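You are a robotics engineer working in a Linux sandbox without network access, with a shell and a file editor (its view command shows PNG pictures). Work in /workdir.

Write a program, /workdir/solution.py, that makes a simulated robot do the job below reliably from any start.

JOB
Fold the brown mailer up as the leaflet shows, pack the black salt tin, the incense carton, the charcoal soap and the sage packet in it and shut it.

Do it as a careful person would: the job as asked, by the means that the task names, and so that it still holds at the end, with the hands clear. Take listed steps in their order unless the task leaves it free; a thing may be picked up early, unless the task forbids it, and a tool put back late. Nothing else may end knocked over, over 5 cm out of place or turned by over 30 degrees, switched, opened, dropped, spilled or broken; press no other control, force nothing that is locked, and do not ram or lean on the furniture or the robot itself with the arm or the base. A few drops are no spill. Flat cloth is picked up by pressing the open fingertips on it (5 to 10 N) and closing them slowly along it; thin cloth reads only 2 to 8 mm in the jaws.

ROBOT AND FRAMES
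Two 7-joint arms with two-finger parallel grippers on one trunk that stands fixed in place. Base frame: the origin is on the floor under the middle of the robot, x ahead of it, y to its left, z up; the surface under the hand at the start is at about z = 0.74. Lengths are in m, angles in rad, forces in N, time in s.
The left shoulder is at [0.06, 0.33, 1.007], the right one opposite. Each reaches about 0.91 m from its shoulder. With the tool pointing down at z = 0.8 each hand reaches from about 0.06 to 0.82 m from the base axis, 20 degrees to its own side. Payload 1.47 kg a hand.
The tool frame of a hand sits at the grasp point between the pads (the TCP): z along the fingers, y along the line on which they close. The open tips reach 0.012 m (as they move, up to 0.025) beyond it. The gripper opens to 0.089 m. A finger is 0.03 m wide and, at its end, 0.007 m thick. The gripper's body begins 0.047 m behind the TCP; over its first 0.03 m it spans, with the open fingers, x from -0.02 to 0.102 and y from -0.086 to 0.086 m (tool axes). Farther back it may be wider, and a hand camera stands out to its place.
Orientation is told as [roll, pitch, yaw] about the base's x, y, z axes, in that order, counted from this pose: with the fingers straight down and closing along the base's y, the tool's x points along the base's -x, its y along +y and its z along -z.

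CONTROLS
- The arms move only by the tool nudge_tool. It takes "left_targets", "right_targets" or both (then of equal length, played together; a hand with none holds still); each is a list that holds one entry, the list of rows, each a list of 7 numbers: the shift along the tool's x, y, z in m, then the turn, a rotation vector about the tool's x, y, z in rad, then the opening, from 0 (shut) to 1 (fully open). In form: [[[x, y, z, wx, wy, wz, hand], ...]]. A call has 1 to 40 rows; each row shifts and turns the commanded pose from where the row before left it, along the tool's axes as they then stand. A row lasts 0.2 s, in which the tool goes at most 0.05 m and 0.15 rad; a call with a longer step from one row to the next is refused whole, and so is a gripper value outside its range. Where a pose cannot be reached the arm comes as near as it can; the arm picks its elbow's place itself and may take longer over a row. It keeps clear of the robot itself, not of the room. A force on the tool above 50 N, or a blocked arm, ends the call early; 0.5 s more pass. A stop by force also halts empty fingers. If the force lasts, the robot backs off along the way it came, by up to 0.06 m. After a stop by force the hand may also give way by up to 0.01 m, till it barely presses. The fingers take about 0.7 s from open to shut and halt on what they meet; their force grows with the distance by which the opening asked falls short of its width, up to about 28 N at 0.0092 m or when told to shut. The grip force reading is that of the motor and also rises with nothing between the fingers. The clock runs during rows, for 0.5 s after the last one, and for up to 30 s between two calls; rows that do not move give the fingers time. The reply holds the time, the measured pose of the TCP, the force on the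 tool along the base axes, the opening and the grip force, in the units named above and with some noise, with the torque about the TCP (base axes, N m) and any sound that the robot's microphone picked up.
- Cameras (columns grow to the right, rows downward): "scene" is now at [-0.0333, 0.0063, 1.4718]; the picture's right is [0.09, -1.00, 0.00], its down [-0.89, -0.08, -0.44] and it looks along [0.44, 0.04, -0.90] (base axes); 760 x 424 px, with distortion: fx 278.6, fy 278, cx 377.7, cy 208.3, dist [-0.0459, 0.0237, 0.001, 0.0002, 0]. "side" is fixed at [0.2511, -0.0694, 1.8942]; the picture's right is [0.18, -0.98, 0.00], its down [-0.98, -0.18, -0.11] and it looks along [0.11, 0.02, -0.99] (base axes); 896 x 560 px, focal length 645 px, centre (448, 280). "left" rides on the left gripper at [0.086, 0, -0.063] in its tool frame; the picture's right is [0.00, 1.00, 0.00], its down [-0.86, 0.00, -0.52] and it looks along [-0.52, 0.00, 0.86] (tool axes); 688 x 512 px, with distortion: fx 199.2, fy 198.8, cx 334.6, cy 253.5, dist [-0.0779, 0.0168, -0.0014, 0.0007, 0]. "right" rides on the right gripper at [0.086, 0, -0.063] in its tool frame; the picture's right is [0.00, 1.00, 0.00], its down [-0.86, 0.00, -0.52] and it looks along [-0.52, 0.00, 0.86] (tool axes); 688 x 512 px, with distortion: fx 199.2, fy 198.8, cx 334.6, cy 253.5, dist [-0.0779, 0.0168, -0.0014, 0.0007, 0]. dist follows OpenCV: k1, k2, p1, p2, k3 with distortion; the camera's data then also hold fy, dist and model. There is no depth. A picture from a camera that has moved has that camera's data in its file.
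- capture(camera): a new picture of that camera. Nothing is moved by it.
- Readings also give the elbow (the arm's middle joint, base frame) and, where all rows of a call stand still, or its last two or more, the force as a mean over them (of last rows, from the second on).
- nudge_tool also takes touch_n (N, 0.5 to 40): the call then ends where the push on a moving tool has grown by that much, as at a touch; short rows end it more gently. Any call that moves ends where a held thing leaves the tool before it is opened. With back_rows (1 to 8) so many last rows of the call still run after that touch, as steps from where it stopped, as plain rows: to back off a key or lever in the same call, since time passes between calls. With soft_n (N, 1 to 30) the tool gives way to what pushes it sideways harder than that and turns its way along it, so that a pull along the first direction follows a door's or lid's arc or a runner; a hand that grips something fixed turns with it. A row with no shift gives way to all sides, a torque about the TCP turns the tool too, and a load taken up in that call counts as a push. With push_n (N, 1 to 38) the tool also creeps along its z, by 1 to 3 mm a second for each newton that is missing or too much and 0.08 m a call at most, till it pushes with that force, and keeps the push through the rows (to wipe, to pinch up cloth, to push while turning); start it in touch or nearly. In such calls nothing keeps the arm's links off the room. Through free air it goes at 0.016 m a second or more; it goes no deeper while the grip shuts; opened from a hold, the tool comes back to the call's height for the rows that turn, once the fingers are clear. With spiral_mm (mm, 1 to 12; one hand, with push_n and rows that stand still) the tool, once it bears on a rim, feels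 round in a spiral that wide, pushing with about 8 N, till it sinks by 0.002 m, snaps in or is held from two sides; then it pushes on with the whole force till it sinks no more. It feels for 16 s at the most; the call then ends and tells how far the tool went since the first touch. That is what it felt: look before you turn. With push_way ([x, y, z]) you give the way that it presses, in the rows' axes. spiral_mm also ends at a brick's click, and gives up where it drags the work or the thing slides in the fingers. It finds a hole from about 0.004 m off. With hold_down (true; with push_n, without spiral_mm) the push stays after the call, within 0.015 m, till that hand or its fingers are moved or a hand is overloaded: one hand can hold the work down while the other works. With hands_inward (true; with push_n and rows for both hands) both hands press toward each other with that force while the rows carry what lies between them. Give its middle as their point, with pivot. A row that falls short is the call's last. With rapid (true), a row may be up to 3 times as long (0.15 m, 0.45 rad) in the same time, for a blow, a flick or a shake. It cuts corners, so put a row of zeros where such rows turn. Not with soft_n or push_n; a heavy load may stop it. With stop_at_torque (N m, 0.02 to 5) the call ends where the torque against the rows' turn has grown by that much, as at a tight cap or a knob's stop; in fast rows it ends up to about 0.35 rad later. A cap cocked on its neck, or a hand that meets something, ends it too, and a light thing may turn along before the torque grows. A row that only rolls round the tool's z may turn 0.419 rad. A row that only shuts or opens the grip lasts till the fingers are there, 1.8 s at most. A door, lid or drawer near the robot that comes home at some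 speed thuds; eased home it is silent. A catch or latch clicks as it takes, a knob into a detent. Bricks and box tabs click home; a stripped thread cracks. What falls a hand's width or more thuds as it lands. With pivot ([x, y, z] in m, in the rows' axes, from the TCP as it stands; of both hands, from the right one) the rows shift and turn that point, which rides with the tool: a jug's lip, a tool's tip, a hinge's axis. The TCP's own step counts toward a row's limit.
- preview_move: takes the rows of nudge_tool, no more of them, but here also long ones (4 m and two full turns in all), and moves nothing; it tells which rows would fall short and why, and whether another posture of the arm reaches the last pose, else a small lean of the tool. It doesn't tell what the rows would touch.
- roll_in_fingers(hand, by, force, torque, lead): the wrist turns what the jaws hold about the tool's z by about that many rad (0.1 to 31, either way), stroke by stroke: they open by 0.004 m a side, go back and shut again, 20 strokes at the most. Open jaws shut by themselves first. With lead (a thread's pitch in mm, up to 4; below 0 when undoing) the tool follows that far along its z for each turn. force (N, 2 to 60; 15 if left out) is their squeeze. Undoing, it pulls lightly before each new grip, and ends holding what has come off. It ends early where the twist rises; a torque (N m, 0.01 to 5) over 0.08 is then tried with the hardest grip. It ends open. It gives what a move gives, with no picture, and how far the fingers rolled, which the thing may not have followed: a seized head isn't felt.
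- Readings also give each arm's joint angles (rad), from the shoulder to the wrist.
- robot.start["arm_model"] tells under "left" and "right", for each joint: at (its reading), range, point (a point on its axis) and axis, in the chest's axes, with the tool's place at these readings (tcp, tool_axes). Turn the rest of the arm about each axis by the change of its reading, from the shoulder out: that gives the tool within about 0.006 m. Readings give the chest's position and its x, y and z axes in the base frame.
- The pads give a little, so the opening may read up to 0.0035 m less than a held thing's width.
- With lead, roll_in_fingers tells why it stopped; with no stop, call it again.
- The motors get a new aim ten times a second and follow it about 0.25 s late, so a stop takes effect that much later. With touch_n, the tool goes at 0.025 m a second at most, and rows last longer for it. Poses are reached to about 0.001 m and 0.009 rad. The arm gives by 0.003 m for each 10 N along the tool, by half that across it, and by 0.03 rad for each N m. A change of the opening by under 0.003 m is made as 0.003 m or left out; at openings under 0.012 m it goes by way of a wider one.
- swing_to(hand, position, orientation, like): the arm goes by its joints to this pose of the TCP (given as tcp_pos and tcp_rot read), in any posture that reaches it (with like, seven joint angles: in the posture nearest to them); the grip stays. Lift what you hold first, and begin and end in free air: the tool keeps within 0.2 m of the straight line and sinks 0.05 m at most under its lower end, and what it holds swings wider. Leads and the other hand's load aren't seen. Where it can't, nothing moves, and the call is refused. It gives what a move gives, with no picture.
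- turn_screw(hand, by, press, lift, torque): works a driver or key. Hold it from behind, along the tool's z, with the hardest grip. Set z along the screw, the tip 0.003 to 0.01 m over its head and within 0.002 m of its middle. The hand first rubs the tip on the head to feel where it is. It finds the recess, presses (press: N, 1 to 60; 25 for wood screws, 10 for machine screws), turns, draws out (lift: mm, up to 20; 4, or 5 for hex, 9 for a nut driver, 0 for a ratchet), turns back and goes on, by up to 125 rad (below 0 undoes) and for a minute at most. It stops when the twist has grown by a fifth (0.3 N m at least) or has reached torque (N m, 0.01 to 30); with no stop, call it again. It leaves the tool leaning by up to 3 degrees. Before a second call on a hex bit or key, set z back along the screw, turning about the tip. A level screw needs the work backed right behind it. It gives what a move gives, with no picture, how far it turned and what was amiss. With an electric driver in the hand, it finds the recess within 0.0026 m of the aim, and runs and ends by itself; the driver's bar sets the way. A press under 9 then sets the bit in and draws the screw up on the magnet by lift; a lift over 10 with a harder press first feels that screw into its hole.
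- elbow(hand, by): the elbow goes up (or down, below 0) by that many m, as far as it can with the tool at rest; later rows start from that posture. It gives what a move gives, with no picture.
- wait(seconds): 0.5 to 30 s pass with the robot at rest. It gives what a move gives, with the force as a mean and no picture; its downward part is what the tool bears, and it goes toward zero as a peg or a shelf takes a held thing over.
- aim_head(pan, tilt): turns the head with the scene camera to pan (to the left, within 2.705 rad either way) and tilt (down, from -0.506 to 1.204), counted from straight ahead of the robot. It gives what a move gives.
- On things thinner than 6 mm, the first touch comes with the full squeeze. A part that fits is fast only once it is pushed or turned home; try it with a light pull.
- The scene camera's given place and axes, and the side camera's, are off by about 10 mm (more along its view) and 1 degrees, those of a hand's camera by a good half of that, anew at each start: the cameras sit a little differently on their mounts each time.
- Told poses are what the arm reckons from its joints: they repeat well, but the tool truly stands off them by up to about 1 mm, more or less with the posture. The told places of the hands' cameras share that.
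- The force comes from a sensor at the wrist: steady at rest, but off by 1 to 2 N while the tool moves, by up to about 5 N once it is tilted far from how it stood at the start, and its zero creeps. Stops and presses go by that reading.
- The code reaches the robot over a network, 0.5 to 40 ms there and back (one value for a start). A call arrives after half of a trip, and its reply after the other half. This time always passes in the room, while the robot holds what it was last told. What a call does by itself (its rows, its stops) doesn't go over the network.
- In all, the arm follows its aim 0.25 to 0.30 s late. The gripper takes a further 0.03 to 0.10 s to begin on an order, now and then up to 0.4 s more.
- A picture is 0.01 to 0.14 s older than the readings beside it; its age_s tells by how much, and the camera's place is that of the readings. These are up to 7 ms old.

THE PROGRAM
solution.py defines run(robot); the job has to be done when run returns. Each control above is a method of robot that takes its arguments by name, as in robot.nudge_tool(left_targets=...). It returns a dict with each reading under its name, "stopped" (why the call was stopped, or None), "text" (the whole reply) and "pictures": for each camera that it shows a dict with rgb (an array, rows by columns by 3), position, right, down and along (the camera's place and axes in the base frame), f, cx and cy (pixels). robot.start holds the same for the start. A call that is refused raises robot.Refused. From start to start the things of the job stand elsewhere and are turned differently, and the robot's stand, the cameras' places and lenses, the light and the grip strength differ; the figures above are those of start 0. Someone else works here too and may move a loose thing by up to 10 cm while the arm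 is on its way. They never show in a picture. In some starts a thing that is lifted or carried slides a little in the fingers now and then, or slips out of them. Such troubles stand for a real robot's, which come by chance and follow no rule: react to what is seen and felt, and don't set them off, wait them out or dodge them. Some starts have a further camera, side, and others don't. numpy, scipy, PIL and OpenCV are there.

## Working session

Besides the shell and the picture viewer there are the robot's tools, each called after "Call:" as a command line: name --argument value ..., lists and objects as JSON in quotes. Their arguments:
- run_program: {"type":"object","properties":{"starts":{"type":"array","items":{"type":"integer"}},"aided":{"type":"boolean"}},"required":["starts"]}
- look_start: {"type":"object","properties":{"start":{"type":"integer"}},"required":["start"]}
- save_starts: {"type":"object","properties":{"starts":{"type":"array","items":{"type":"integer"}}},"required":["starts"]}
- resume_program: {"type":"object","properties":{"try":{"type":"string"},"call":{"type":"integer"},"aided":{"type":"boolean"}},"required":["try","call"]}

Start 0 reads:
time: 0.0
left_tcp_pos: [0.4252, 0.1818, 1.0367]
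left_tcp_rot: [0.0, 0.0, 0.0]
left_force: [0.0, 0.0, 0.0]
left_ft_torque: [0.0, 0.0, 0.0]
left_opening: 0.0888
left_gripper_force: 0.0
left_joint angles: [0.997, -0.337, -0.525, 2.129, -0.173, 1.309, -2.601]
left_elbow: [0.053, 0.3889, 1.2988]
right_tcp_pos: [0.553, -0.2319, 0.9782]
right_tcp_rot: [0.0, 0.0, 0.0]
right_force: [0.0, 0.0, 0.0]
right_ft_torque: [0.0, 0.0, 0.0]
right_opening: 0.0888
right_gripper_force: 0.1
right_joint angles: [-1.063, 0.595, 1.536, 1.852, -0.616, 1.319, -2.503]
right_elbow: [0.186, -0.4491, 1.2488]
chest position: [-0.0001, -0.0, 1.007]
chest axes: [[1.0, 0.0004, 0.0], [-0.0004, 1.0, 0.0], [0.0, 0.0, 1.0]]
head pan, tilt: [0.093, 1.112]
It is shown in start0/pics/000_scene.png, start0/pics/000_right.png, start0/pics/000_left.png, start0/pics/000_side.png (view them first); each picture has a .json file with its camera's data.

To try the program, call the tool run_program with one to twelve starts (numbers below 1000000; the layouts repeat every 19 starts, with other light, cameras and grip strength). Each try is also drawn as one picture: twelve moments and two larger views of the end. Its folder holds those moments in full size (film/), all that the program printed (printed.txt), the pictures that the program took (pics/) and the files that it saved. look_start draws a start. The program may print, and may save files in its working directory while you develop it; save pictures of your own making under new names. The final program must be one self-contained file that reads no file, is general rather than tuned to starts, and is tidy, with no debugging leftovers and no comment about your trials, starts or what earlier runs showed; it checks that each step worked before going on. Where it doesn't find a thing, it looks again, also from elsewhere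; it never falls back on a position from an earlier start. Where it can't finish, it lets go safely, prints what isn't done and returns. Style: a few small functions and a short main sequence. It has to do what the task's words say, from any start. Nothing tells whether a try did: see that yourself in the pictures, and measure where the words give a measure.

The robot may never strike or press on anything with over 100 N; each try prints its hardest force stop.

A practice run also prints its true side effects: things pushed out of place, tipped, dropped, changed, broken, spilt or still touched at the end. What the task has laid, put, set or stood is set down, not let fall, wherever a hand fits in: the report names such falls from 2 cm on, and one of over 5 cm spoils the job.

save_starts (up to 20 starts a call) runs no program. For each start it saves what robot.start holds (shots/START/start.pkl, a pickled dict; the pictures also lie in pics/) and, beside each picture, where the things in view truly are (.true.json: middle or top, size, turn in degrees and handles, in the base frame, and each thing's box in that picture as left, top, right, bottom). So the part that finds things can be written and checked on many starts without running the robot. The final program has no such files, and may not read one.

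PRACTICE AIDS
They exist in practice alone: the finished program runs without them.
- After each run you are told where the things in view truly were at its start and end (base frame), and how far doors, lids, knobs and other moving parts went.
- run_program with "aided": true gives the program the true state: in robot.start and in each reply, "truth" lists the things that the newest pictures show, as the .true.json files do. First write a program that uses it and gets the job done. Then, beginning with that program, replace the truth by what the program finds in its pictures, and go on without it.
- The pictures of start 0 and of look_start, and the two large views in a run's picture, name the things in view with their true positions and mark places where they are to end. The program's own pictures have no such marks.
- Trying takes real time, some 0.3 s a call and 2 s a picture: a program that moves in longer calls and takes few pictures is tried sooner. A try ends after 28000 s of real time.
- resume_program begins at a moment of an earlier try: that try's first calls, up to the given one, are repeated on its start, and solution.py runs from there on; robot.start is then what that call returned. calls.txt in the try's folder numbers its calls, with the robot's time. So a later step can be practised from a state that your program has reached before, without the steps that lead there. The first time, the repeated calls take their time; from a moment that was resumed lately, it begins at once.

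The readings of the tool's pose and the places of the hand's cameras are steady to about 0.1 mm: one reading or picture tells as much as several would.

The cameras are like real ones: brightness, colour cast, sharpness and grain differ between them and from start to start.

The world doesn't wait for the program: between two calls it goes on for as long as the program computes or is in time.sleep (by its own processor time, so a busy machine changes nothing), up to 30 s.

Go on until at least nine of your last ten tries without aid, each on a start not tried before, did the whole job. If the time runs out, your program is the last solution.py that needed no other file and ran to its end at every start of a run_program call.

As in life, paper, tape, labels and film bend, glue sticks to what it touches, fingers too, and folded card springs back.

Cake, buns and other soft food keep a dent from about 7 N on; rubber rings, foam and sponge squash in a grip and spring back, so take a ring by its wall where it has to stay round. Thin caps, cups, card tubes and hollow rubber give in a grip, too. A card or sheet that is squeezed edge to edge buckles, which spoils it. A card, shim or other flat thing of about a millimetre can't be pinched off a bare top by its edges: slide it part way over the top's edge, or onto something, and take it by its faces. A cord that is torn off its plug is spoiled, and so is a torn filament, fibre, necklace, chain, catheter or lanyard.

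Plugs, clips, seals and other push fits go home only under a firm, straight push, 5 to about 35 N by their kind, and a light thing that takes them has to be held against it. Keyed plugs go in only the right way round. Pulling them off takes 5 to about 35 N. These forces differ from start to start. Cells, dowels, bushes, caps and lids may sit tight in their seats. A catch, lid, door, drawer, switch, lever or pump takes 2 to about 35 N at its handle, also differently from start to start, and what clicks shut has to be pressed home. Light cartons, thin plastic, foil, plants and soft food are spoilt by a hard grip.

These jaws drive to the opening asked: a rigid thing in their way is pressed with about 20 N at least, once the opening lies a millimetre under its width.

```bash
cd /workdir; ls -laR . | head -60; nproc; free -g; python3 -V; pip list 2>/dev/null
```

```text
.:
total 16
drwxr-xr-x  4 agent agent 4096 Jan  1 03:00 .
drwxr-xr-x 22 root  root  4096 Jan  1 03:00 ..
drwxr-xr-x  2 agent agent 4096 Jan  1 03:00 pics
drwxr-xr-x  3 agent agent 4096 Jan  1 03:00 start0

./pics:
total 8
drwxr-xr-x 2 agent agent 4096 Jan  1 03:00 .
drwxr-xr-x 4 agent agent 4096 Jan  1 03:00 ..

./start0:
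total 12
drwxr-xr-x 3 agent agent 4096 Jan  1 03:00 .
drwxr-xr-x 4 agent agent 4096 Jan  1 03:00 ..
drwxr-xr-x 2 agent agent 4096 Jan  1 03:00 pics

./start0/pics:
total 2020
drwxr-xr-x 2 agent agent   4096 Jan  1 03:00 .
drwxr-xr-x 3 agent agent   4096 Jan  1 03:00 ..
-rw-r--r-- 1 agent agent    270 Jan  1  1970 000_left.json
-rw-r--r-- 1 agent agent 509922 Jan  1  1970 000_left.png
-rw-r--r-- 1 agent agent    274 Jan  1  1970 000_right.json
-rw-r--r-- 1 agent agent 452906 Jan  1  1970 000_right.png
-rw-r--r-- 1 agent agent    274 Jan  1  1970 000_scene.json
-rw-r--r-- 1 agent agent 455128 Jan  1  1970 000_scene.png
-rw-r--r-- 1 agent agent    197 Jan  1  1970 000_side.json
-rw-r--r-- 1 agent agent 616514 Jan  1  1970 000_side.png
2
               total        used        free      shared  buff/cache   available
Mem:               3           0           3           0           0           3
Swap:              0           0           0
Python 3.13.15
```

View /workdir/start0/pics/000_scene.png

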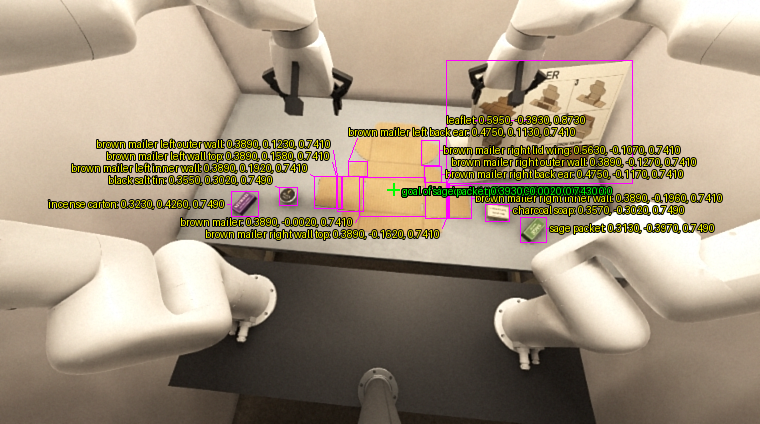

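View /workdir/start0/pics/000_side.png

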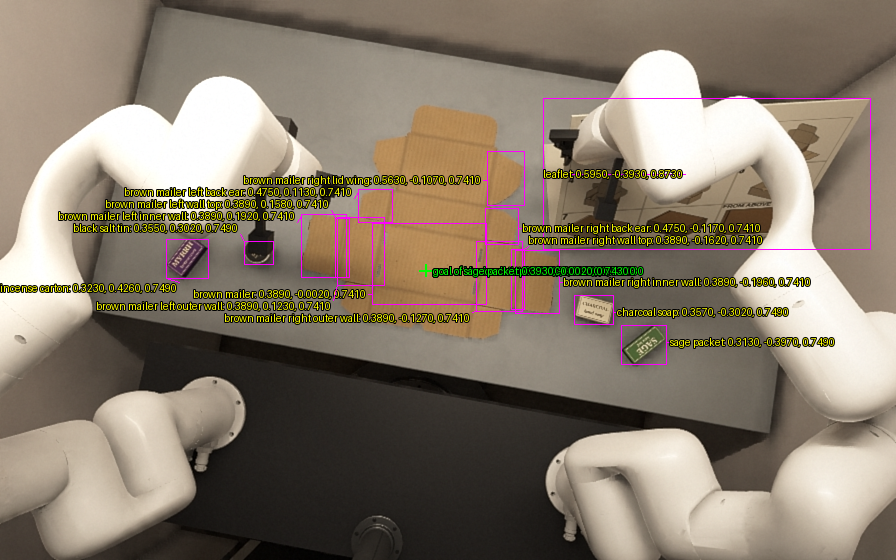

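View /workdir/start0/pics/000_left.png

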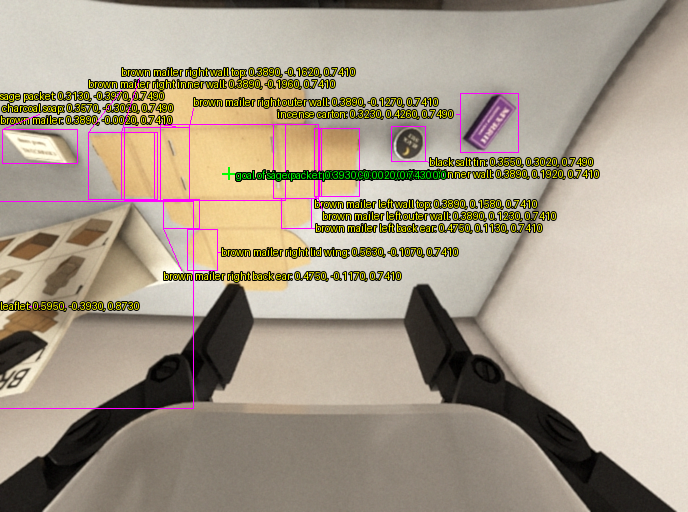

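View /workdir/start0/pics/000_right.png

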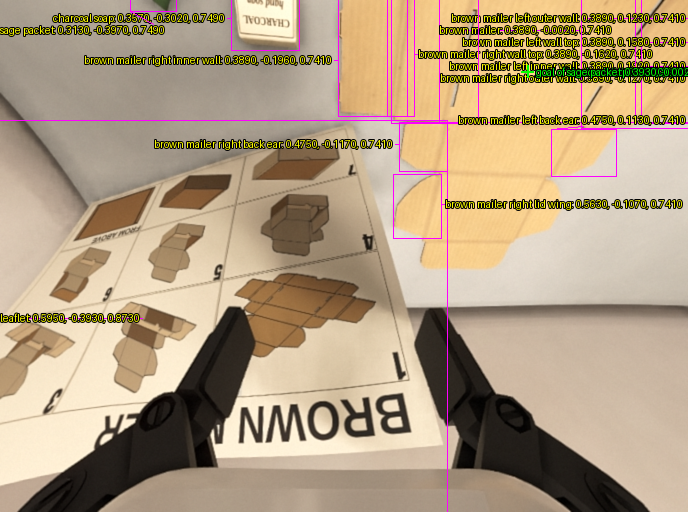

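Call:
save_starts --starts '[0,1,2,3,4,5,6,7,8,9,10,11,12,13,14,15,16,17,18]'

```text
shots/0: start.pkl, pics/000_scene.true.json, pics/000_right.true.json, pics/000_left.true.json, pics/000_side.true.json
shots/1: start.pkl, pics/000_scene.true.json, pics/000_right.true.json, pics/000_left.true.json, pics/000_side.true.json
shots/2: start.pkl, pics/000_scene.true.json, pics/000_right.true.json, pics/000_left.true.json, pics/000_side.true.json
shots/3: start.pkl, pics/000_scene.true.json, pics/000_right.true.json, pics/000_left.true.json, pics/000_side.true.json
shots/4: start.pkl, pics/000_scene.true.json, pics/000_right.true.json, pics/000_left.true.json, pics/000_side.true.json
shots/5: start.pkl, pics/000_scene.true.json, pics/000_right.true.json, pics/000_left.true.json, pics/000_side.true.json
shots/6: start.pkl, pics/000_scene.true.json, pics/000_right.true.json, pics/000_left.true.json, pics/000_side.true.json
shots/7: start.pkl, pics/000_scene.true.json, pics/000_right.true.json, pics/000_left.true.json, pics/000_side.true.json
shots/8: start.pkl, pics/000_scene.true.json, pics/000_right.true.json, pics/000_left.true.json, pics/000_side.true.json
shots/9: start.pkl, pics/000_scene.true.json, pics/000_right.true.json, pics/000_left.true.json, pics/000_side.true.json
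shots/10: start.pkl, pics/000_scene.true.json, pics/000_right.true.json, pics/000_left.true.json, pics/000_side.true.json
shots/11: start.pkl, pics/000_scene.true.json, pics/000_right.true.json, pics/000_left.true.json, pics/000_side.true.json
shots/12: start.pkl, pics/000_scene.true.json, pics/000_right.true.json, pics/000_left.true.json, pics/000_side.true.json
shots/13: start.pkl, pics/000_scene.true.json, pics/000_right.true.json, pics/000_left.true.json, pics/000_side.true.json
shots/14: start.pkl, pics/000_scene.true.json, pics/000_right.true.json, pics/000_left.true.json, pics/000_side.true.json
shots/15: start.pkl, pics/000_scene.true.json, pics/000_right.true.json, pics/000_left.true.json, pics/000_side.true.json
shots/16: start.pkl, pics/000_scene.true.json, pics/000_right.true.json, pics/000_left.true.json, pics/000_side.true.json
shots/17: start.pkl, pics/000_scene.true.json, pics/000_right.true.json, pics/000_left.true.json, pics/000_side.true.json
shots/18: start.pkl, pics/000_scene.true.json, pics/000_right.true.json, pics/000_left.true.json, pics/000_side.true.json
```

```bash
cd /workdir; cat start0/pics/*.json; python3 -c "
import numpy, scipy, cv2, PIL; print(numpy.__version__, scipy.__version__, cv2.__version__, PIL.__version__)"; python3 -c "import matplotlib" ; python3 -c "import mujoco"
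```

```text
{"position": [0.3391, 0.1825, 1.101], "right": [-0.0006, 1.0, -0.0003], "down": [0.8566, 0.0006, 0.5159], "along": [0.5159, 0.0, -0.8566], "f": 199.2, "cx": 334.6, "cy": 253.5, "fy": 198.8, "dist": [-0.0779, 0.0168, -0.0014, 0.0007, 0], "model": "radial", "age_s": 0.02}{"position": [0.4667, -0.2324, 1.0416], "right": [-0.0011, 1.0, -0.0012], "down": [0.856, 0.0015, 0.5169], "along": [0.5169, -0.0004, -0.856], "f": 199.2, "cx": 334.6, "cy": 253.5, "fy": 198.8, "dist": [-0.0779, 0.0168, -0.0014, 0.0007, 0], "model": "radial", "age_s": 0.04}{"position": [-0.0333, 0.0063, 1.4718], "right": [0.0925, -0.9957, 0.0], "down": [-0.8927, -0.0829, -0.443], "along": [0.4411, 0.041, -0.8965], "f": 278.6, "cx": 377.7, "cy": 208.3, "fy": 278.0, "dist": [-0.0459, 0.0237, 0.001, 0.0002, 0], "model": "radial", "age_s": 0.043}{"position": [0.2511, -0.0694, 1.8942], "right": [0.1786, -0.9839, 0.0], "down": [-0.9775, -0.1775, -0.1142], "along": [0.1123, 0.0204, -0.9935], "f": 645.3, "cx": 448.0, "cy": 280.0, "age_s": 0.1}2.3.5 1.16.1 4.12.0 12.3.0Traceback (most recent call last):
  File "<string>", line 1, in <module>
    import matplotlib
ModuleNotFoundError: No module named 'matplotlib'
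```

```bash
cd /workdir; python3 -c "import mujoco; print(mujoco.__version__)"; python3 - <<'E'
import importlib.metadata as m
print(sorted((d.metadata['Name'], d.version) for d in m.distributions()))
E
ls shots/0 shots/0/pics; cat shots/0/pics/000_scene.true.json; python3 - <<'E'
import pickle
s=pickle.load(open('/workdir/shots/0/start.pkl','rb'))
for k,v in s.items():
    if k!='pictures': print(k, ':', v)
E
```

```text
3.10.0
[('PyOpenGL', '3.1.10'), ('absl-py', '2.2.2'), ('etils', '1.12.0'), ('fsspec', '2024.12.0'), ('glfw', '2.10.0'), ('importlib_resources', '6.4.4'), ('mujoco', '3.10.0'), ('numpy', '2.3.5'), ('opencv-python-headless', '4.12.0.88'), ('pillow', '12.3.0'), ('scipy', '1.16.1'), ('typing_extensions', '4.15.0'), ('zipp', '3.21.0')]
shots/0:
pics
start.pkl

shots/0/pics:
000_left.json
000_left.png
000_left.true.json
000_right.json
000_right.png
000_right.true.json
000_scene.json
000_scene.png
000_scene.true.json
000_side.json
000_side.png
000_side.true.json
{"time_s": 0.0, "things": [{"name": "brown mailer", "centre": [0.389, -0.002, 0.741], "size": [0.186, 0.113, 0.003], "yaw": -90.0, "tilt": 0, "foot_top_z": [0.74, 0.743], "box": [359, 177, 425, 216]}, {"name": "black salt tin", "centre": [0.355, 0.302, 0.749], "size": [0.049, 0.049, 0.019], "yaw": -117.0, "tilt": 0, "foot_top_z": [0.74, 0.759], "box": [279, 187, 297, 205]}, {"name": "brown mailer inside", "top": [0.393, -0.002, 0.743], "size": [0.142, 0.086], "yaw": -90.0}, {"name": "incense carton", "centre": [0.323, 0.426, 0.749], "size": [0.066, 0.036, 0.019], "yaw": -26.0, "tilt": 0, "foot_top_z": [0.74, 0.759], "box": [231, 191, 258, 216]}, {"name": "charcoal soap", "centre": [0.357, -0.302, 0.749], "size": [0.06, 0.038, 0.019], "yaw": -95.0, "tilt": 0, "foot_top_z": [0.74, 0.759], "box": [485,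 204, 509, 221]}, {"name": "sage packet", "centre": [0.313, -0.397, 0.749], "size": [0.072, 0.03, 0.019], "yaw": 138.0, "tilt": 0, "foot_top_z": [0.74, 0.759], "box": [520, 217, 546, 242]}, {"name": "leaflet", "centre": [0.595, -0.393, 0.873], "size": [0.42, 0.193, 0.265], "yaw": -77.0, "tilt": 0, "foot_top_z": [0.74, 1.005], "box": [446, 60, 632, 183]}, {"name": "brown mailer right lid wing", "centre": [0.563, -0.107, 0.741], "handles": [[0.575, -0.13, 0.741]], "moves": "turns", "axis": [-1.0, 0.0, 0.0], "pivot": [0.561, -0.084, 0.741], "now": 0.0, "shut_open": [90.0, 0.0], "box": [421, 140, 439, 165]}, {"name": "brown mailer right back ear", "centre": [0.475, -0.117, 0.741], "handles": [[0.471, -0.136, 0.741]], "moves": "turns", "axis": [-1.0, 0.0, 0.0], "pivot": [0.477, -0.092, 0.741], "now": 0.0, "shut_open": [90.0, 0.0], "box": [424, 166, 441, 182]}, {"name": "brown mailer right inner wall", "centre": [0.389, -0.196, 0.741], "handles": [[0.389, -0.219, 0.741]], "moves": "turns", "axis": [-1.0, 0.0, 0.0], "pivot": [0.389, -0.165, 0.741], "now": 0.0, "shut_open": [90.0, 0.0], "box": [448, 185, 471, 218]}, {"name": "brown mailer right wall top", "centre": [0.389, -0.162, 0.741], "moves": "turns", "axis": [-1.0, 0.0, 0.0], "pivot": [0.389, -0.158, 0.741], "now": 0.0, "shut_open": [90.0, 0.0], "box": [446, 184, 449, 218]}, {"name": "brown mailer left inner wall", "centre": [0.389, 0.192, 0.741], "handles": [[0.389, 0.216, 0.741]], "moves": "turns", "axis": [1.0, 0.0, 0.0], "pivot": [0.389, 0.161, 0.741], "now": 0.0, "shut_open": [90.0, 0.0], "box": [314, 176, 341, 208]}, {"name": "brown mailer left wall top", "centre": [0.389, 0.158, 0.741], "moves": "turns", "axis": [1.0, 0.0, 0.0], "pivot": [0.389, 0.155, 0.741], "now": 0.0, "shut_open": [90.0, 0.0], "box": [336, 176,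 342, 208]}, {"name": "brown mailer left outer wall", "centre": [0.389, 0.123, 0.741], "moves": "turns", "axis": [1.0, 0.0, 0.0], "pivot": [0.389, 0.092, 0.741], "now": -0.0, "shut_open": [90.0, 0.0], "box": [337, 176, 363, 211]}, {"name": "brown mailer right outer wall", "centre": [0.389, -0.127, 0.741], "moves": "turns", "axis": [-1.0, 0.0, 0.0], "pivot": [0.389, -0.095, 0.741], "now": -0.0, "shut_open": [90.0, 0.0], "box": [425, 182, 447, 218]}, {"name": "brown mailer left back ear", "centre": [0.475, 0.113, 0.741], "handles": [[0.471, 0.133, 0.741]], "moves": "turns", "axis": [1.0, 0.0, 0.0], "pivot": [0.477, 0.088, 0.741], "now": 0.0, "shut_open": [90.0, 0.0], "box": [348, 161, 367, 176]}]}stopped : None
text : time: 0.0
left_tcp_pos: [0.4252, 0.1818, 1.0367]
left_tcp_rot: [0.0, 0.0, 0.0]
left_force: [0.0, 0.0, 0.0]
left_ft_torque: [0.0, 0.0, 0.0]
left_opening: 0.0888
left_gripper_force: 0.0
left_joint angles: [0.997, -0.337, -0.525, 2.129, -0.173, 1.309, -2.601]
left_elbow: [0.053, 0.3889, 1.2988]
right_tcp_pos: [0.553, -0.2319, 0.9782]
right_tcp_rot: [0.0, 0.0, 0.0]
right_force: [0.0, 0.0, 0.0]
right_ft_torque: [0.0, 0.0, 0.0]
right_opening: 0.0888
right_gripper_force: 0.1
right_joint angles: [-1.063, 0.595, 1.536, 1.852, -0.616, 1.319, -2.503]
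right_elbow: [0.186, -0.4491, 1.2488]
chest position: [-0.0001, -0.0, 1.007]
chest axes: [[1.0, 0.0004, 0.0], [-0.0004, 1.0, 0.0], [0.0, 0.0, 1.0]]
head pan, tilt: [0.093, 1.112]
time : 0.0
left_tcp_pos : [0.4252, 0.1818, 1.0367]
left_tcp_rot : [0.0, 0.0, 0.0]
left_force : [0.0, 0.0, 0.0]
left_ft_torque : [0.0, 0.0, 0.0]
left_opening : 0.0888
left_gripper_force : 0.0
left_joint angles : [0.997, -0.337, -0.525, 2.129, -0.173, 1.309, -2.601]
left_elbow : [0.053, 0.3889, 1.2988]
right_tcp_pos : [0.553, -0.2319, 0.9782]
right_tcp_rot : [0.0, 0.0, 0.0]
right_force : [0.0, 0.0, 0.0]
right_ft_torque : [0.0, 0.0, 0.0]
right_opening : 0.0888
right_gripper_force : 0.1
right_joint angles : [-1.063, 0.595, 1.536, 1.852, -0.616, 1.319, -2.503]
right_elbow : [0.186, -0.4491, 1.2488]
chest position : [-0.0001, -0.0, 1.007]
chest axes : [[1.0, 0.0004, 0.0], [-0.0004, 1.0, 0.0], [0.0, 0.0, 1.0]]
head pan, tilt : [0.093, 1.112]
arm_model : {'left': {'at': [0.99588, -0.33598, -0.52517, 2.13, -0.17244, 1.3097, -2.60141], 'range': [[-3.05433, 3.05433], [-2.02458, 2.05949], [-3.05433, 3.05433], [-0.05236, 3.15905], [-3.05433, 3.05433], [-1.65806, 3.10669], [-3.05433, 3.05433]], 'point': [[0.06, 0.33, 0.0], [0.06, 0.33, 0.0], [0.0075, 0.4111, 0.2766], [0.0529, 0.3894, 0.2916], [0.3604, 0.2205, 0.2766], [0.3604, 0.2205, 0.2766], [0.4255, 0.1814, 0.1795]], 'axis': [[0.0, 0.0, -1.0], [0.8392, 0.5438, 0.0], [0.1793, -0.2767, -0.9441], [0.4687, 0.8678, -0.1653], [-0.8283, 0.4967, 0.2591], [0.5144, 0.8576, 0.0004], [0.0006, -0.0008, 1.0]], 'slides': [False, False, False, False, False, False, False], 'tcp': [0.4254, 0.1816, 0.0297], 'tool_axes': [[-1.0, 0.0001, 0.0006], [0.0001, 1.0, 0.0008], [-0.0006, 0.0008, -1.0]]}, 'right': {'at': [-1.06325, 0.59428, 1.53676, 1.8511, -0.61593, 1.32017, -2.5021],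 'range': [[-3.05433, 3.05433], [-2.02458, 2.05949], [-3.05433, 3.05433], [-0.05236, 3.15905], [-3.05433, 3.05433], [-1.65806, 3.10669], [-3.05433, 3.05433]], 'point': [[0.06, -0.33, 0.0], [0.06, -0.33, 0.0], [0.1397, -0.4734, 0.2428], [0.1863, -0.4492, 0.2417], [0.4918, -0.2776, 0.2182], [0.4918, -0.2776, 0.2182], [0.5528, -0.2322, 0.1213]], 'axis': [[0.0, 0.0, 1.0], [0.874, 0.486, 0.0], [0.2721, -0.4894, 0.8285], [-0.3726, 0.7402, 0.5597], [0.7772, 0.5784, -0.2476], [-0.5971, 0.8022, -0.0001], [0.0004, 0.0002, -1.0]], 'slides': [False, False, False, False, False, False, False], 'tcp': [0.5529, -0.2322, -0.0285], 'tool_axes': [[-1.0, -0.0003, -0.0004], [-0.0003, 1.0, 0.0002], [0.0004, 0.0002, -1.0]]}}
```

```bash
cd /workdir; python3 - <<'E'
import json,glob,pickle
for s in range(19):
    things={}
    for f in glob.glob(f'shots/{s}/pics/*.true.json'):
        for t in json.load(open(f))['things']:
            things[t['name']]=t
    st=pickle.load(open(f'shots/{s}/start.pkl','rb'))
    print('==',s, list(st['pictures']), st['left_tcp_pos'], st['right_tcp_pos'], st['chest position'], st['head pan, tilt'])
    for n,t in things.items():
        if 'moves' in t: continue
        print('  ',n,t.get('centre',t.get('top')),t['size'],t['yaw'],t.get('foot_top_z'))
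    print('   parts:',[n.replace('brown mailer ','') for n,t in things.items() if 'moves' in t])
E
```

```text
== 0 ['scene', 'right', 'left', 'side'] [0.4252, 0.1818, 1.0367] [0.553, -0.2319, 0.9782] [-0.0001, -0.0, 1.007] [0.093, 1.112]
   brown mailer [0.389, -0.002, 0.741] [0.186, 0.113, 0.003] -90.0 [0.74, 0.743]
   black salt tin [0.355, 0.302, 0.749] [0.049, 0.049, 0.019] -117.0 [0.74, 0.759]
   brown mailer inside [0.393, -0.002, 0.743] [0.142, 0.086] -90.0 None
   incense carton [0.323, 0.426, 0.749] [0.066, 0.036, 0.019] -26.0 [0.74, 0.759]
   charcoal soap [0.357, -0.302, 0.749] [0.06, 0.038, 0.019] -95.0 [0.74, 0.759]
   sage packet [0.313, -0.397, 0.749] [0.072, 0.03, 0.019] 138.0 [0.74, 0.759]
   leaflet [0.595, -0.393, 0.873] [0.42, 0.193, 0.265] -77.0 [0.74, 1.005]
   parts: ['right lid wing', 'right back ear', 'right inner wall', 'right wall top', 'left inner wall', 'left wall top', 'left outer wall', 'right outer wall', 'left back ear']Traceback (most recent call last):
  File "<stdin>", line 8, in <module>
KeyError: 'head pan, tilt'
```

```bash
cd /workdir; python3 - <<'E'
import json,glob,pickle
for s in range(19):
    things={}
    for f in glob.glob(f'shots/{s}/pics/*.true.json'):
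        for t in json.load(open(f))['things']:
            things[t['name']]=t
    st=pickle.load(open(f'shots/{s}/start.pkl','rb'))
    print('==',s, list(st['pictures']), st['left_tcp_pos'], st['right_tcp_pos'], st.get('chest position'), st.get('head pan, tilt'))
    for n,t in things.items():
        if 'moves' in t: continue
        print('  ',n,t.get('centre',t.get('top')),t['size'],t['yaw'],t.get('foot_top_z'))
    #print('   parts:',[n.replace('brown mailer ','') for n,t in things.items() if 'moves' in t])
E
```

```text
== 0 ['scene', 'right', 'left', 'side'] [0.4252, 0.1818, 1.0367] [0.553, -0.2319, 0.9782] [-0.0001, -0.0, 1.007] [0.093, 1.112]
   brown mailer [0.389, -0.002, 0.741] [0.186, 0.113, 0.003] -90.0 [0.74, 0.743]
   black salt tin [0.355, 0.302, 0.749] [0.049, 0.049, 0.019] -117.0 [0.74, 0.759]
   brown mailer inside [0.393, -0.002, 0.743] [0.142, 0.086] -90.0 None
   incense carton [0.323, 0.426, 0.749] [0.066, 0.036, 0.019] -26.0 [0.74, 0.759]
   charcoal soap [0.357, -0.302, 0.749] [0.06, 0.038, 0.019] -95.0 [0.74, 0.759]
   sage packet [0.313, -0.397, 0.749] [0.072, 0.03, 0.019] 138.0 [0.74, 0.759]
   leaflet [0.595, -0.393, 0.873] [0.42, 0.193, 0.265] -77.0 [0.74, 1.005]
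== 1 ['scene', 'right', 'left', 'side'] [0.609, 0.1916, 0.9793] [0.4607, -0.3356, 0.9731] [-0.0, -0.0, 1.007] None
   brown mailer [0.419, -0.018, 0.741] [0.186, 0.113, 0.003] -98.0 [0.74, 0.743]
   black salt tin [0.571, 0.159, 0.749] [0.049, 0.049, 0.019] 100.0 [0.74, 0.759]
   brown mailer inside [0.423, -0.019, 0.743] [0.142, 0.086] -98.0 None
   incense carton [0.728, 0.147, 0.749] [0.066, 0.036, 0.019] 42.0 [0.74, 0.759]
   charcoal soap [0.416, -0.448, 0.749] [0.06, 0.038, 0.019] 25.0 [0.74, 0.759]
   sage packet [0.523, -0.347, 0.749] [0.072, 0.03, 0.019] 99.0 [0.74, 0.759]
   leaflet [0.716, -0.421, 0.873] [0.42, 0.193, 0.265] -91.0 [0.74, 1.005]
== 2 ['scene', 'right', 'left', 'side'] [0.54, 0.0917, 0.9834] [0.3839, -0.2583, 1.058] [-0.0002, -0.0, 1.007] [-0.365, 1.086]
   brown mailer [0.323, -0.059, 0.741] [0.186, 0.113, 0.003] -67.0 [0.74, 0.743]
   black salt tin [0.316, 0.217, 0.749] [0.049, 0.049, 0.019] 137.0 [0.74, 0.759]
   brown mailer inside [0.326, -0.057, 0.743] [0.142, 0.086] -67.0 None
   incense carton [0.572, 0.173, 0.749] [0.066, 0.036, 0.019] 70.0 [0.74, 0.759]
   charcoal soap [0.26, -0.42, 0.749] [0.06, 0.038, 0.019] 153.0 [0.74, 0.759]
   sage packet [0.452, -0.322, 0.749] [0.072, 0.03, 0.019] -24.0 [0.74, 0.759]
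== 3 ['scene', 'right', 'left', 'side'] [0.4605, 0.0442, 1.0133] [0.4287, -0.286, 1.0365] [0.0, -0.0001, 1.0069] [-0.239, 1.094]
   brown mailer [0.382, -0.084, 0.741] [0.186, 0.113, 0.003] -64.0 [0.74, 0.743]
   black salt tin [0.293, 0.201, 0.749] [0.049, 0.049, 0.019] 53.0 [0.74, 0.759]
   brown mailer inside [0.386, -0.082, 0.743] [0.142, 0.086] -64.0 None
   incense carton [0.548, 0.236, 0.749] [0.066, 0.036, 0.019] -92.0 [0.74, 0.759]
   charcoal soap [0.345, -0.413, 0.749] [0.06, 0.038, 0.019] -131.0 [0.74, 0.759]
   sage packet [0.417, -0.383, 0.749] [0.072, 0.03, 0.019] 86.0 [0.74, 0.759]
== 4 ['scene', 'right', 'left', 'side'] [0.4567, 0.0751, 1.017] [0.3822, -0.261, 1.0819] [-0.0001, -0.0001, 1.0071] [-0.291, 0.946]
   brown mailer [0.477, -0.071, 0.741] [0.186, 0.113, 0.003] -116.0 [0.74, 0.743]
   black salt tin [0.622, 0.19, 0.749] [0.049, 0.049, 0.019] 125.0 [0.74, 0.759]
   brown mailer inside [0.481, -0.073, 0.743] [0.142, 0.086] -116.0 None
   incense carton [0.492, 0.218, 0.749] [0.066, 0.036, 0.019] -90.0 [0.74, 0.759]
   charcoal soap [0.399, -0.412, 0.749] [0.06, 0.038, 0.019] 147.0 [0.74, 0.759]
   sage packet [0.535, -0.429, 0.749] [0.072, 0.03, 0.019] 103.0 [0.74, 0.759]
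== 5 ['scene', 'right', 'left', 'side'] [0.3653, 0.2842, 1.0814] [0.4409, -0.1405, 1.0099] [-0.0001, -0.0, 1.007] [-0.072, 1.068]
   brown mailer [0.346, 0.075, 0.741] [0.186, 0.113, 0.003] -97.0 [0.74, 0.743]
   black salt tin [0.404, 0.368, 0.749] [0.049, 0.049, 0.019] -109.0 [0.74, 0.759]
   brown mailer inside [0.35, 0.075, 0.743] [0.142, 0.086] -97.0 None
   incense carton [0.592, 0.34, 0.749] [0.066, 0.036, 0.019] -32.0 [0.74, 0.759]
   charcoal soap [0.36, -0.281, 0.749] [0.06, 0.038, 0.019] -129.0 [0.74, 0.759]
   sage packet [0.402, -0.181, 0.749] [0.072, 0.03, 0.019] 35.0 [0.74, 0.759]
   leaflet [0.645, -0.318, 0.873] [0.42, 0.193, 0.265] -90.0 [0.74, 1.005]
== 6 ['scene', 'right', 'left', 'side'] [0.4493, 0.1113, 1.0092] [0.4254, -0.183, 1.0438] [-0.0001, 0.0001, 1.0069] None
   brown mailer [0.342, -0.034, 0.741] [0.186, 0.113, 0.003] -105.0 [0.74, 0.743]
   black salt tin [0.277, 0.276, 0.749] [0.049, 0.049, 0.019] -49.0 [0.74, 0.759]
   brown mailer inside [0.345, -0.035, 0.743] [0.142, 0.086] -105.0 None
   incense carton [0.457, 0.366, 0.749] [0.066, 0.036, 0.019] -80.0 [0.74, 0.759]
   charcoal soap [0.418, -0.362, 0.749] [0.06, 0.038, 0.019] 17.0 [0.74, 0.759]
   sage packet [0.269, -0.432, 0.749] [0.072, 0.03, 0.019] -99.0 [0.74, 0.759]
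== 7 ['scene', 'right', 'left', 'side'] [0.4032, 0.2274, 1.0305] [0.4898, -0.1906, 0.9792] [-0.0001, 0.0001, 1.0071] None
   brown mailer [0.43, 0.035, 0.741] [0.186, 0.113, 0.003] -96.0 [0.74, 0.743]
   black salt tin [0.472, 0.337, 0.749] [0.049, 0.049, 0.019] -120.0 [0.74, 0.759]
   brown mailer inside [0.434, 0.035, 0.743] [0.142, 0.086] -96.0 None
   incense carton [0.346, 0.28, 0.749] [0.066, 0.036, 0.019] -77.0 [0.74, 0.759]
   charcoal soap [0.36, -0.277, 0.749] [0.06, 0.038, 0.019] -122.0 [0.74, 0.759]
   sage packet [0.5, -0.309, 0.749] [0.072, 0.03, 0.019] 112.0 [0.74, 0.759]
== 8 ['scene', 'right', 'left', 'side'] [0.4486, 0.1139, 1.0228] [0.5671, -0.3505, 0.9752] [0.0001, -0.0001, 1.007] None
   brown mailer [0.32, -0.033, 0.741] [0.186, 0.113, 0.003] -76.0 [0.74, 0.743]
   black salt tin [0.261, 0.266, 0.749] [0.049, 0.049, 0.019] -99.0 [0.74, 0.759]
   brown mailer inside [0.324, -0.032, 0.743] [0.142, 0.086] -76.0 None
   incense carton [0.522, 0.197, 0.749] [0.066, 0.036, 0.019] -120.0 [0.74, 0.759]
   charcoal soap [0.298, -0.421, 0.749] [0.06, 0.038, 0.019] -147.0 [0.74, 0.759]
   sage packet [0.414, -0.455, 0.749] [0.072, 0.03, 0.019] -172.0 [0.74, 0.759]
   leaflet [0.585, -0.427, 0.873] [0.42, 0.193, 0.265] -92.0 [0.74, 1.005]
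== 9 ['scene', 'right', 'left', 'side'] [0.4441, 0.1295, 1.0245] [0.577, -0.2866, 0.9745] [0.0001, 0.0001, 1.0072] None
   brown mailer [0.398, 0.009, 0.741] [0.186, 0.113, 0.003] -92.0 [0.74, 0.743]
   black salt tin [0.326, 0.359, 0.749] [0.049, 0.049, 0.019] -58.0 [0.74, 0.759]
   brown mailer inside [0.402, 0.009, 0.743] [0.142, 0.086] -92.0 None
   incense carton [0.258, 0.19, 0.749] [0.066, 0.036, 0.019] 6.0 [0.74, 0.759]
   charcoal soap [0.264, -0.26, 0.749] [0.06, 0.038, 0.019] 136.0 [0.74, 0.759]
   sage packet [0.381, -0.389, 0.749] [0.072, 0.03, 0.019] 146.0 [0.74, 0.759]
   leaflet [0.625, -0.392, 0.873] [0.42, 0.193, 0.265] -91.0 [0.74, 1.005]
== 10 ['scene', 'right', 'left', 'side'] [0.3876, 0.0594, 1.0689] [0.3894, -0.2505, 1.0827] [0.0001, 0.0001, 1.0068] None
   brown mailer [0.411, -0.191, 0.741] [0.186, 0.113, 0.003] 27.0 [0.74, 0.743]
   black salt tin [0.405, 0.337, 0.749] [0.049, 0.049, 0.019] -137.0 [0.74, 0.759]
   brown mailer inside [0.409, -0.188, 0.743] [0.142, 0.086] 27.0 None
   incense carton [0.371, 0.241, 0.749] [0.066, 0.036, 0.019] 161.0 [0.74, 0.759]
   charcoal soap [0.537, -0.342, 0.749] [0.06, 0.038, 0.019] 8.0 [0.74, 0.759]
   sage packet [0.397, -0.411, 0.749] [0.072, 0.03, 0.019] -97.0 [0.74, 0.759]
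== 11 ['scene', 'right', 'left', 'side'] [0.451, 0.1043, 1.0202] [0.4179, -0.2007, 1.078] [0.0001, 0.0, 1.007] None
   brown mailer [0.463, -0.044, 0.741] [0.186, 0.113, 0.003] -111.0 [0.74, 0.743]
   black salt tin [0.404, 0.198, 0.749] [0.049, 0.049, 0.019] 138.0 [0.74, 0.759]
   brown mailer inside [0.467, -0.046, 0.743] [0.142, 0.086] -111.0 None
   incense carton [0.655, 0.183, 0.749] [0.066, 0.036, 0.019] -84.0 [0.74, 0.759]
   charcoal soap [0.386, -0.348, 0.749] [0.06, 0.038, 0.019] 94.0 [0.74, 0.759]
   sage packet [0.516, -0.25, 0.749] [0.072, 0.03, 0.019] 24.0 [0.74, 0.759]
== 12 ['scene', 'right', 'left', 'side'] [0.4479, 0.116, 1.0107] [0.5076, -0.3112, 0.9848] [0.0001, -0.0, 1.0069] None
   brown mailer [0.409, -0.048, 0.741] [0.186, 0.113, 0.003] -106.0 [0.74, 0.743]
   black salt tin [0.554, 0.243, 0.749] [0.049, 0.049, 0.019] 165.0 [0.74, 0.759]
   brown mailer inside [0.413, -0.049, 0.743] [0.142, 0.086] -106.0 None
   incense carton [0.671, 0.239, 0.749] [0.066, 0.036, 0.019] -171.0 [0.74, 0.759]
   charcoal soap [0.59, -0.432, 0.749] [0.06, 0.038, 0.019] 151.0 [0.74, 0.759]
   sage packet [0.396, -0.325, 0.749] [0.072, 0.03, 0.019] 74.0 [0.74, 0.759]
== 13 ['scene', 'right', 'left', 'side'] [0.5531, 0.3408, 1.0372] [0.4528, -0.0978, 1.0234] [0.0001, 0.0, 1.0069] None
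   brown mailer [0.391, 0.102, 0.741] [0.186, 0.113, 0.003] -104.0 [0.74, 0.743]
   black salt tin [0.593, 0.295, 0.749] [0.049, 0.049, 0.019] 17.0 [0.74, 0.759]
   brown mailer inside [0.395, 0.101, 0.743] [0.142, 0.086] -104.0 None
   incense carton [0.387, 0.527, 0.749] [0.066, 0.036, 0.019] 156.0 [0.74, 0.759]
   charcoal soap [0.515, -0.257, 0.749] [0.06, 0.038, 0.019] -79.0 [0.74, 0.759]
   sage packet [0.304, -0.19, 0.749] [0.072, 0.03, 0.019] 1.0 [0.74, 0.759]
== 14 ['scene', 'right', 'left', 'side'] [0.6179, 0.2384, 0.9899] [0.4406, -0.1414, 1.009] [-0.0001, -0.0001, 1.0069] [0.035, 1.037]
   brown mailer [0.483, 0.144, 0.741] [0.186, 0.113, 0.003] -168.0 [0.74, 0.743]
   black salt tin [0.262, 0.178, 0.749] [0.049, 0.049, 0.019] 31.0 [0.74, 0.759]
   brown mailer inside [0.484, 0.14, 0.743] [0.142, 0.086] -168.0 None
   incense carton [0.42, 0.324, 0.749] [0.066, 0.036, 0.019] -134.0 [0.74, 0.759]
   charcoal soap [0.294, -0.34, 0.749] [0.06, 0.038, 0.019] -160.0 [0.74, 0.759]
   sage packet [0.431, -0.434, 0.749] [0.072, 0.03, 0.019] 169.0 [0.74, 0.759]
== 15 ['scene', 'right', 'left', 'side'] [0.4415, 0.2205, 1.0634] [0.453, -0.0938, 0.9839] [-0.0, 0.0001, 1.007] [0.023, 1.037]
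   brown mailer [0.456, 0.096, 0.741] [0.186, 0.113, 0.003] -114.0 [0.74, 0.743]
   black salt tin [0.343, 0.309, 0.749] [0.049, 0.049, 0.019] -28.0 [0.74, 0.759]
   brown mailer inside [0.459, 0.094, 0.743] [0.142, 0.086] -114.0 None
   incense carton [0.453, 0.364, 0.749] [0.066, 0.036, 0.019] -81.0 [0.74, 0.759]
   charcoal soap [0.43, -0.24, 0.749] [0.06, 0.038, 0.019] 153.0 [0.74, 0.759]
   sage packet [0.341, -0.3, 0.749] [0.072, 0.03, 0.019] 46.0 [0.74, 0.759]
== 16 ['scene', 'right', 'left', 'side'] [0.446, 0.4065, 1.0823] [0.4611, -0.0426, 1.0092] [0.0002, 0.0, 1.0071] [0.209, 0.949]
   brown mailer [0.579, 0.186, 0.741] [0.186, 0.113, 0.003] -160.0 [0.74, 0.743]
   black salt tin [0.454, 0.414, 0.749] [0.049, 0.049, 0.019] -171.0 [0.74, 0.759]
   brown mailer inside [0.58, 0.183, 0.743] [0.142, 0.086] -160.0 None
   incense carton [0.37, 0.506, 0.749] [0.066, 0.036, 0.019] 110.0 [0.74, 0.759]
   charcoal soap [0.468, -0.153, 0.749] [0.06, 0.038, 0.019] -139.0 [0.74, 0.759]
   sage packet [0.405, 0.0, 0.749] [0.072, 0.03, 0.019] -148.0 [0.74, 0.759]
== 17 ['scene', 'right', 'left', 'side'] [0.4095, 0.215, 1.0497] [0.3789, -0.0993, 1.0657] [0.0, -0.0001, 1.0071] [0.056, 0.967]
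   brown mailer [0.406, 0.063, 0.741] [0.186, 0.113, 0.003] -88.0 [0.74, 0.743]
   black salt tin [0.416, 0.458, 0.749] [0.049, 0.049, 0.019] -166.0 [0.74, 0.759]
   brown mailer inside [0.41, 0.063, 0.743] [0.142, 0.086] -88.0 None
   incense carton [0.625, 0.282, 0.749] [0.066, 0.036, 0.019] 154.0 [0.74, 0.759]
   charcoal soap [0.382, -0.248, 0.749] [0.06, 0.038, 0.019] 115.0 [0.74, 0.759]
   sage packet [0.485, -0.287, 0.749] [0.072, 0.03, 0.019] 1.0 [0.74, 0.759]
== 18 ['scene', 'right', 'left', 'side'] [0.3748, 0.1137, 1.0798] [0.4359, -0.1545, 1.0389] [-0.0, 0.0002, 1.007] [-0.014, 0.993]
   brown mailer [0.451, -0.02, 0.741] [0.186, 0.113, 0.003] 9.0 [0.74, 0.743]
   black salt tin [0.319, 0.408, 0.749] [0.049, 0.049, 0.019] -38.0 [0.74, 0.759]
   brown mailer inside [0.45, -0.017, 0.743] [0.142, 0.086] 9.0 None
   incense carton [0.613, 0.301, 0.749] [0.066, 0.036, 0.019] 115.0 [0.74, 0.759]
   charcoal soap [0.501, -0.288, 0.749] [0.06, 0.038, 0.019] -106.0 [0.74, 0.759]
   sage packet [0.375, -0.418, 0.749] [0.072, 0.03, 0.019] -110.0 [0.74, 0.759]
```

```bash
cd /workdir; mkdir -p tmp; python3 - <<'E'
import pickle, numpy as np, cv2
ims=[]
for s in range(19):
    st=pickle.load(open(f'shots/{s}/start.pkl','rb'))
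    im=st['pictures']['side']['rgb'][:,:,::-1].copy()
    im=cv2.resize(im,(640,400),interpolation=cv2.INTER_AREA)
    cv2.putText(im,str(s),(5,30),0,1,(0,0,255),2)
    ims.append(im)
ims.append(np.zeros_like(ims[0]))
for k,(a,b) in enumerate([(0,9),(9,18)]):
    g=np.vstack([np.hstack(ims[a+3*i:a+3*i+3]) for i in range(3)])
    cv2.imwrite(f'tmp/side{k}.jpg',g)
print({k:(v if k!='rgb' else v.shape) for k,v in st['pictures']['left'].items()})
E
```

```text
{'position': array([0.2887, 0.1143, 1.1439]), 'right': array([-7.e-04,  1.e+00, -0.e+00]), 'down': array([8.557e-01, 7.000e-04, 5.175e-01]), 'along': array([ 5.175e-01,  4.000e-04, -8.557e-01]), 'f': 199.2, 'cx': 334.6, 'cy': 253.5, 'fy': 198.8, 'dist': array([-0.0779,  0.0168, -0.0014,  0.0007,  0.    ]), 'model': 'radial', 'age_s': 0.098, 'rgb': (512, 688, 3)}
```

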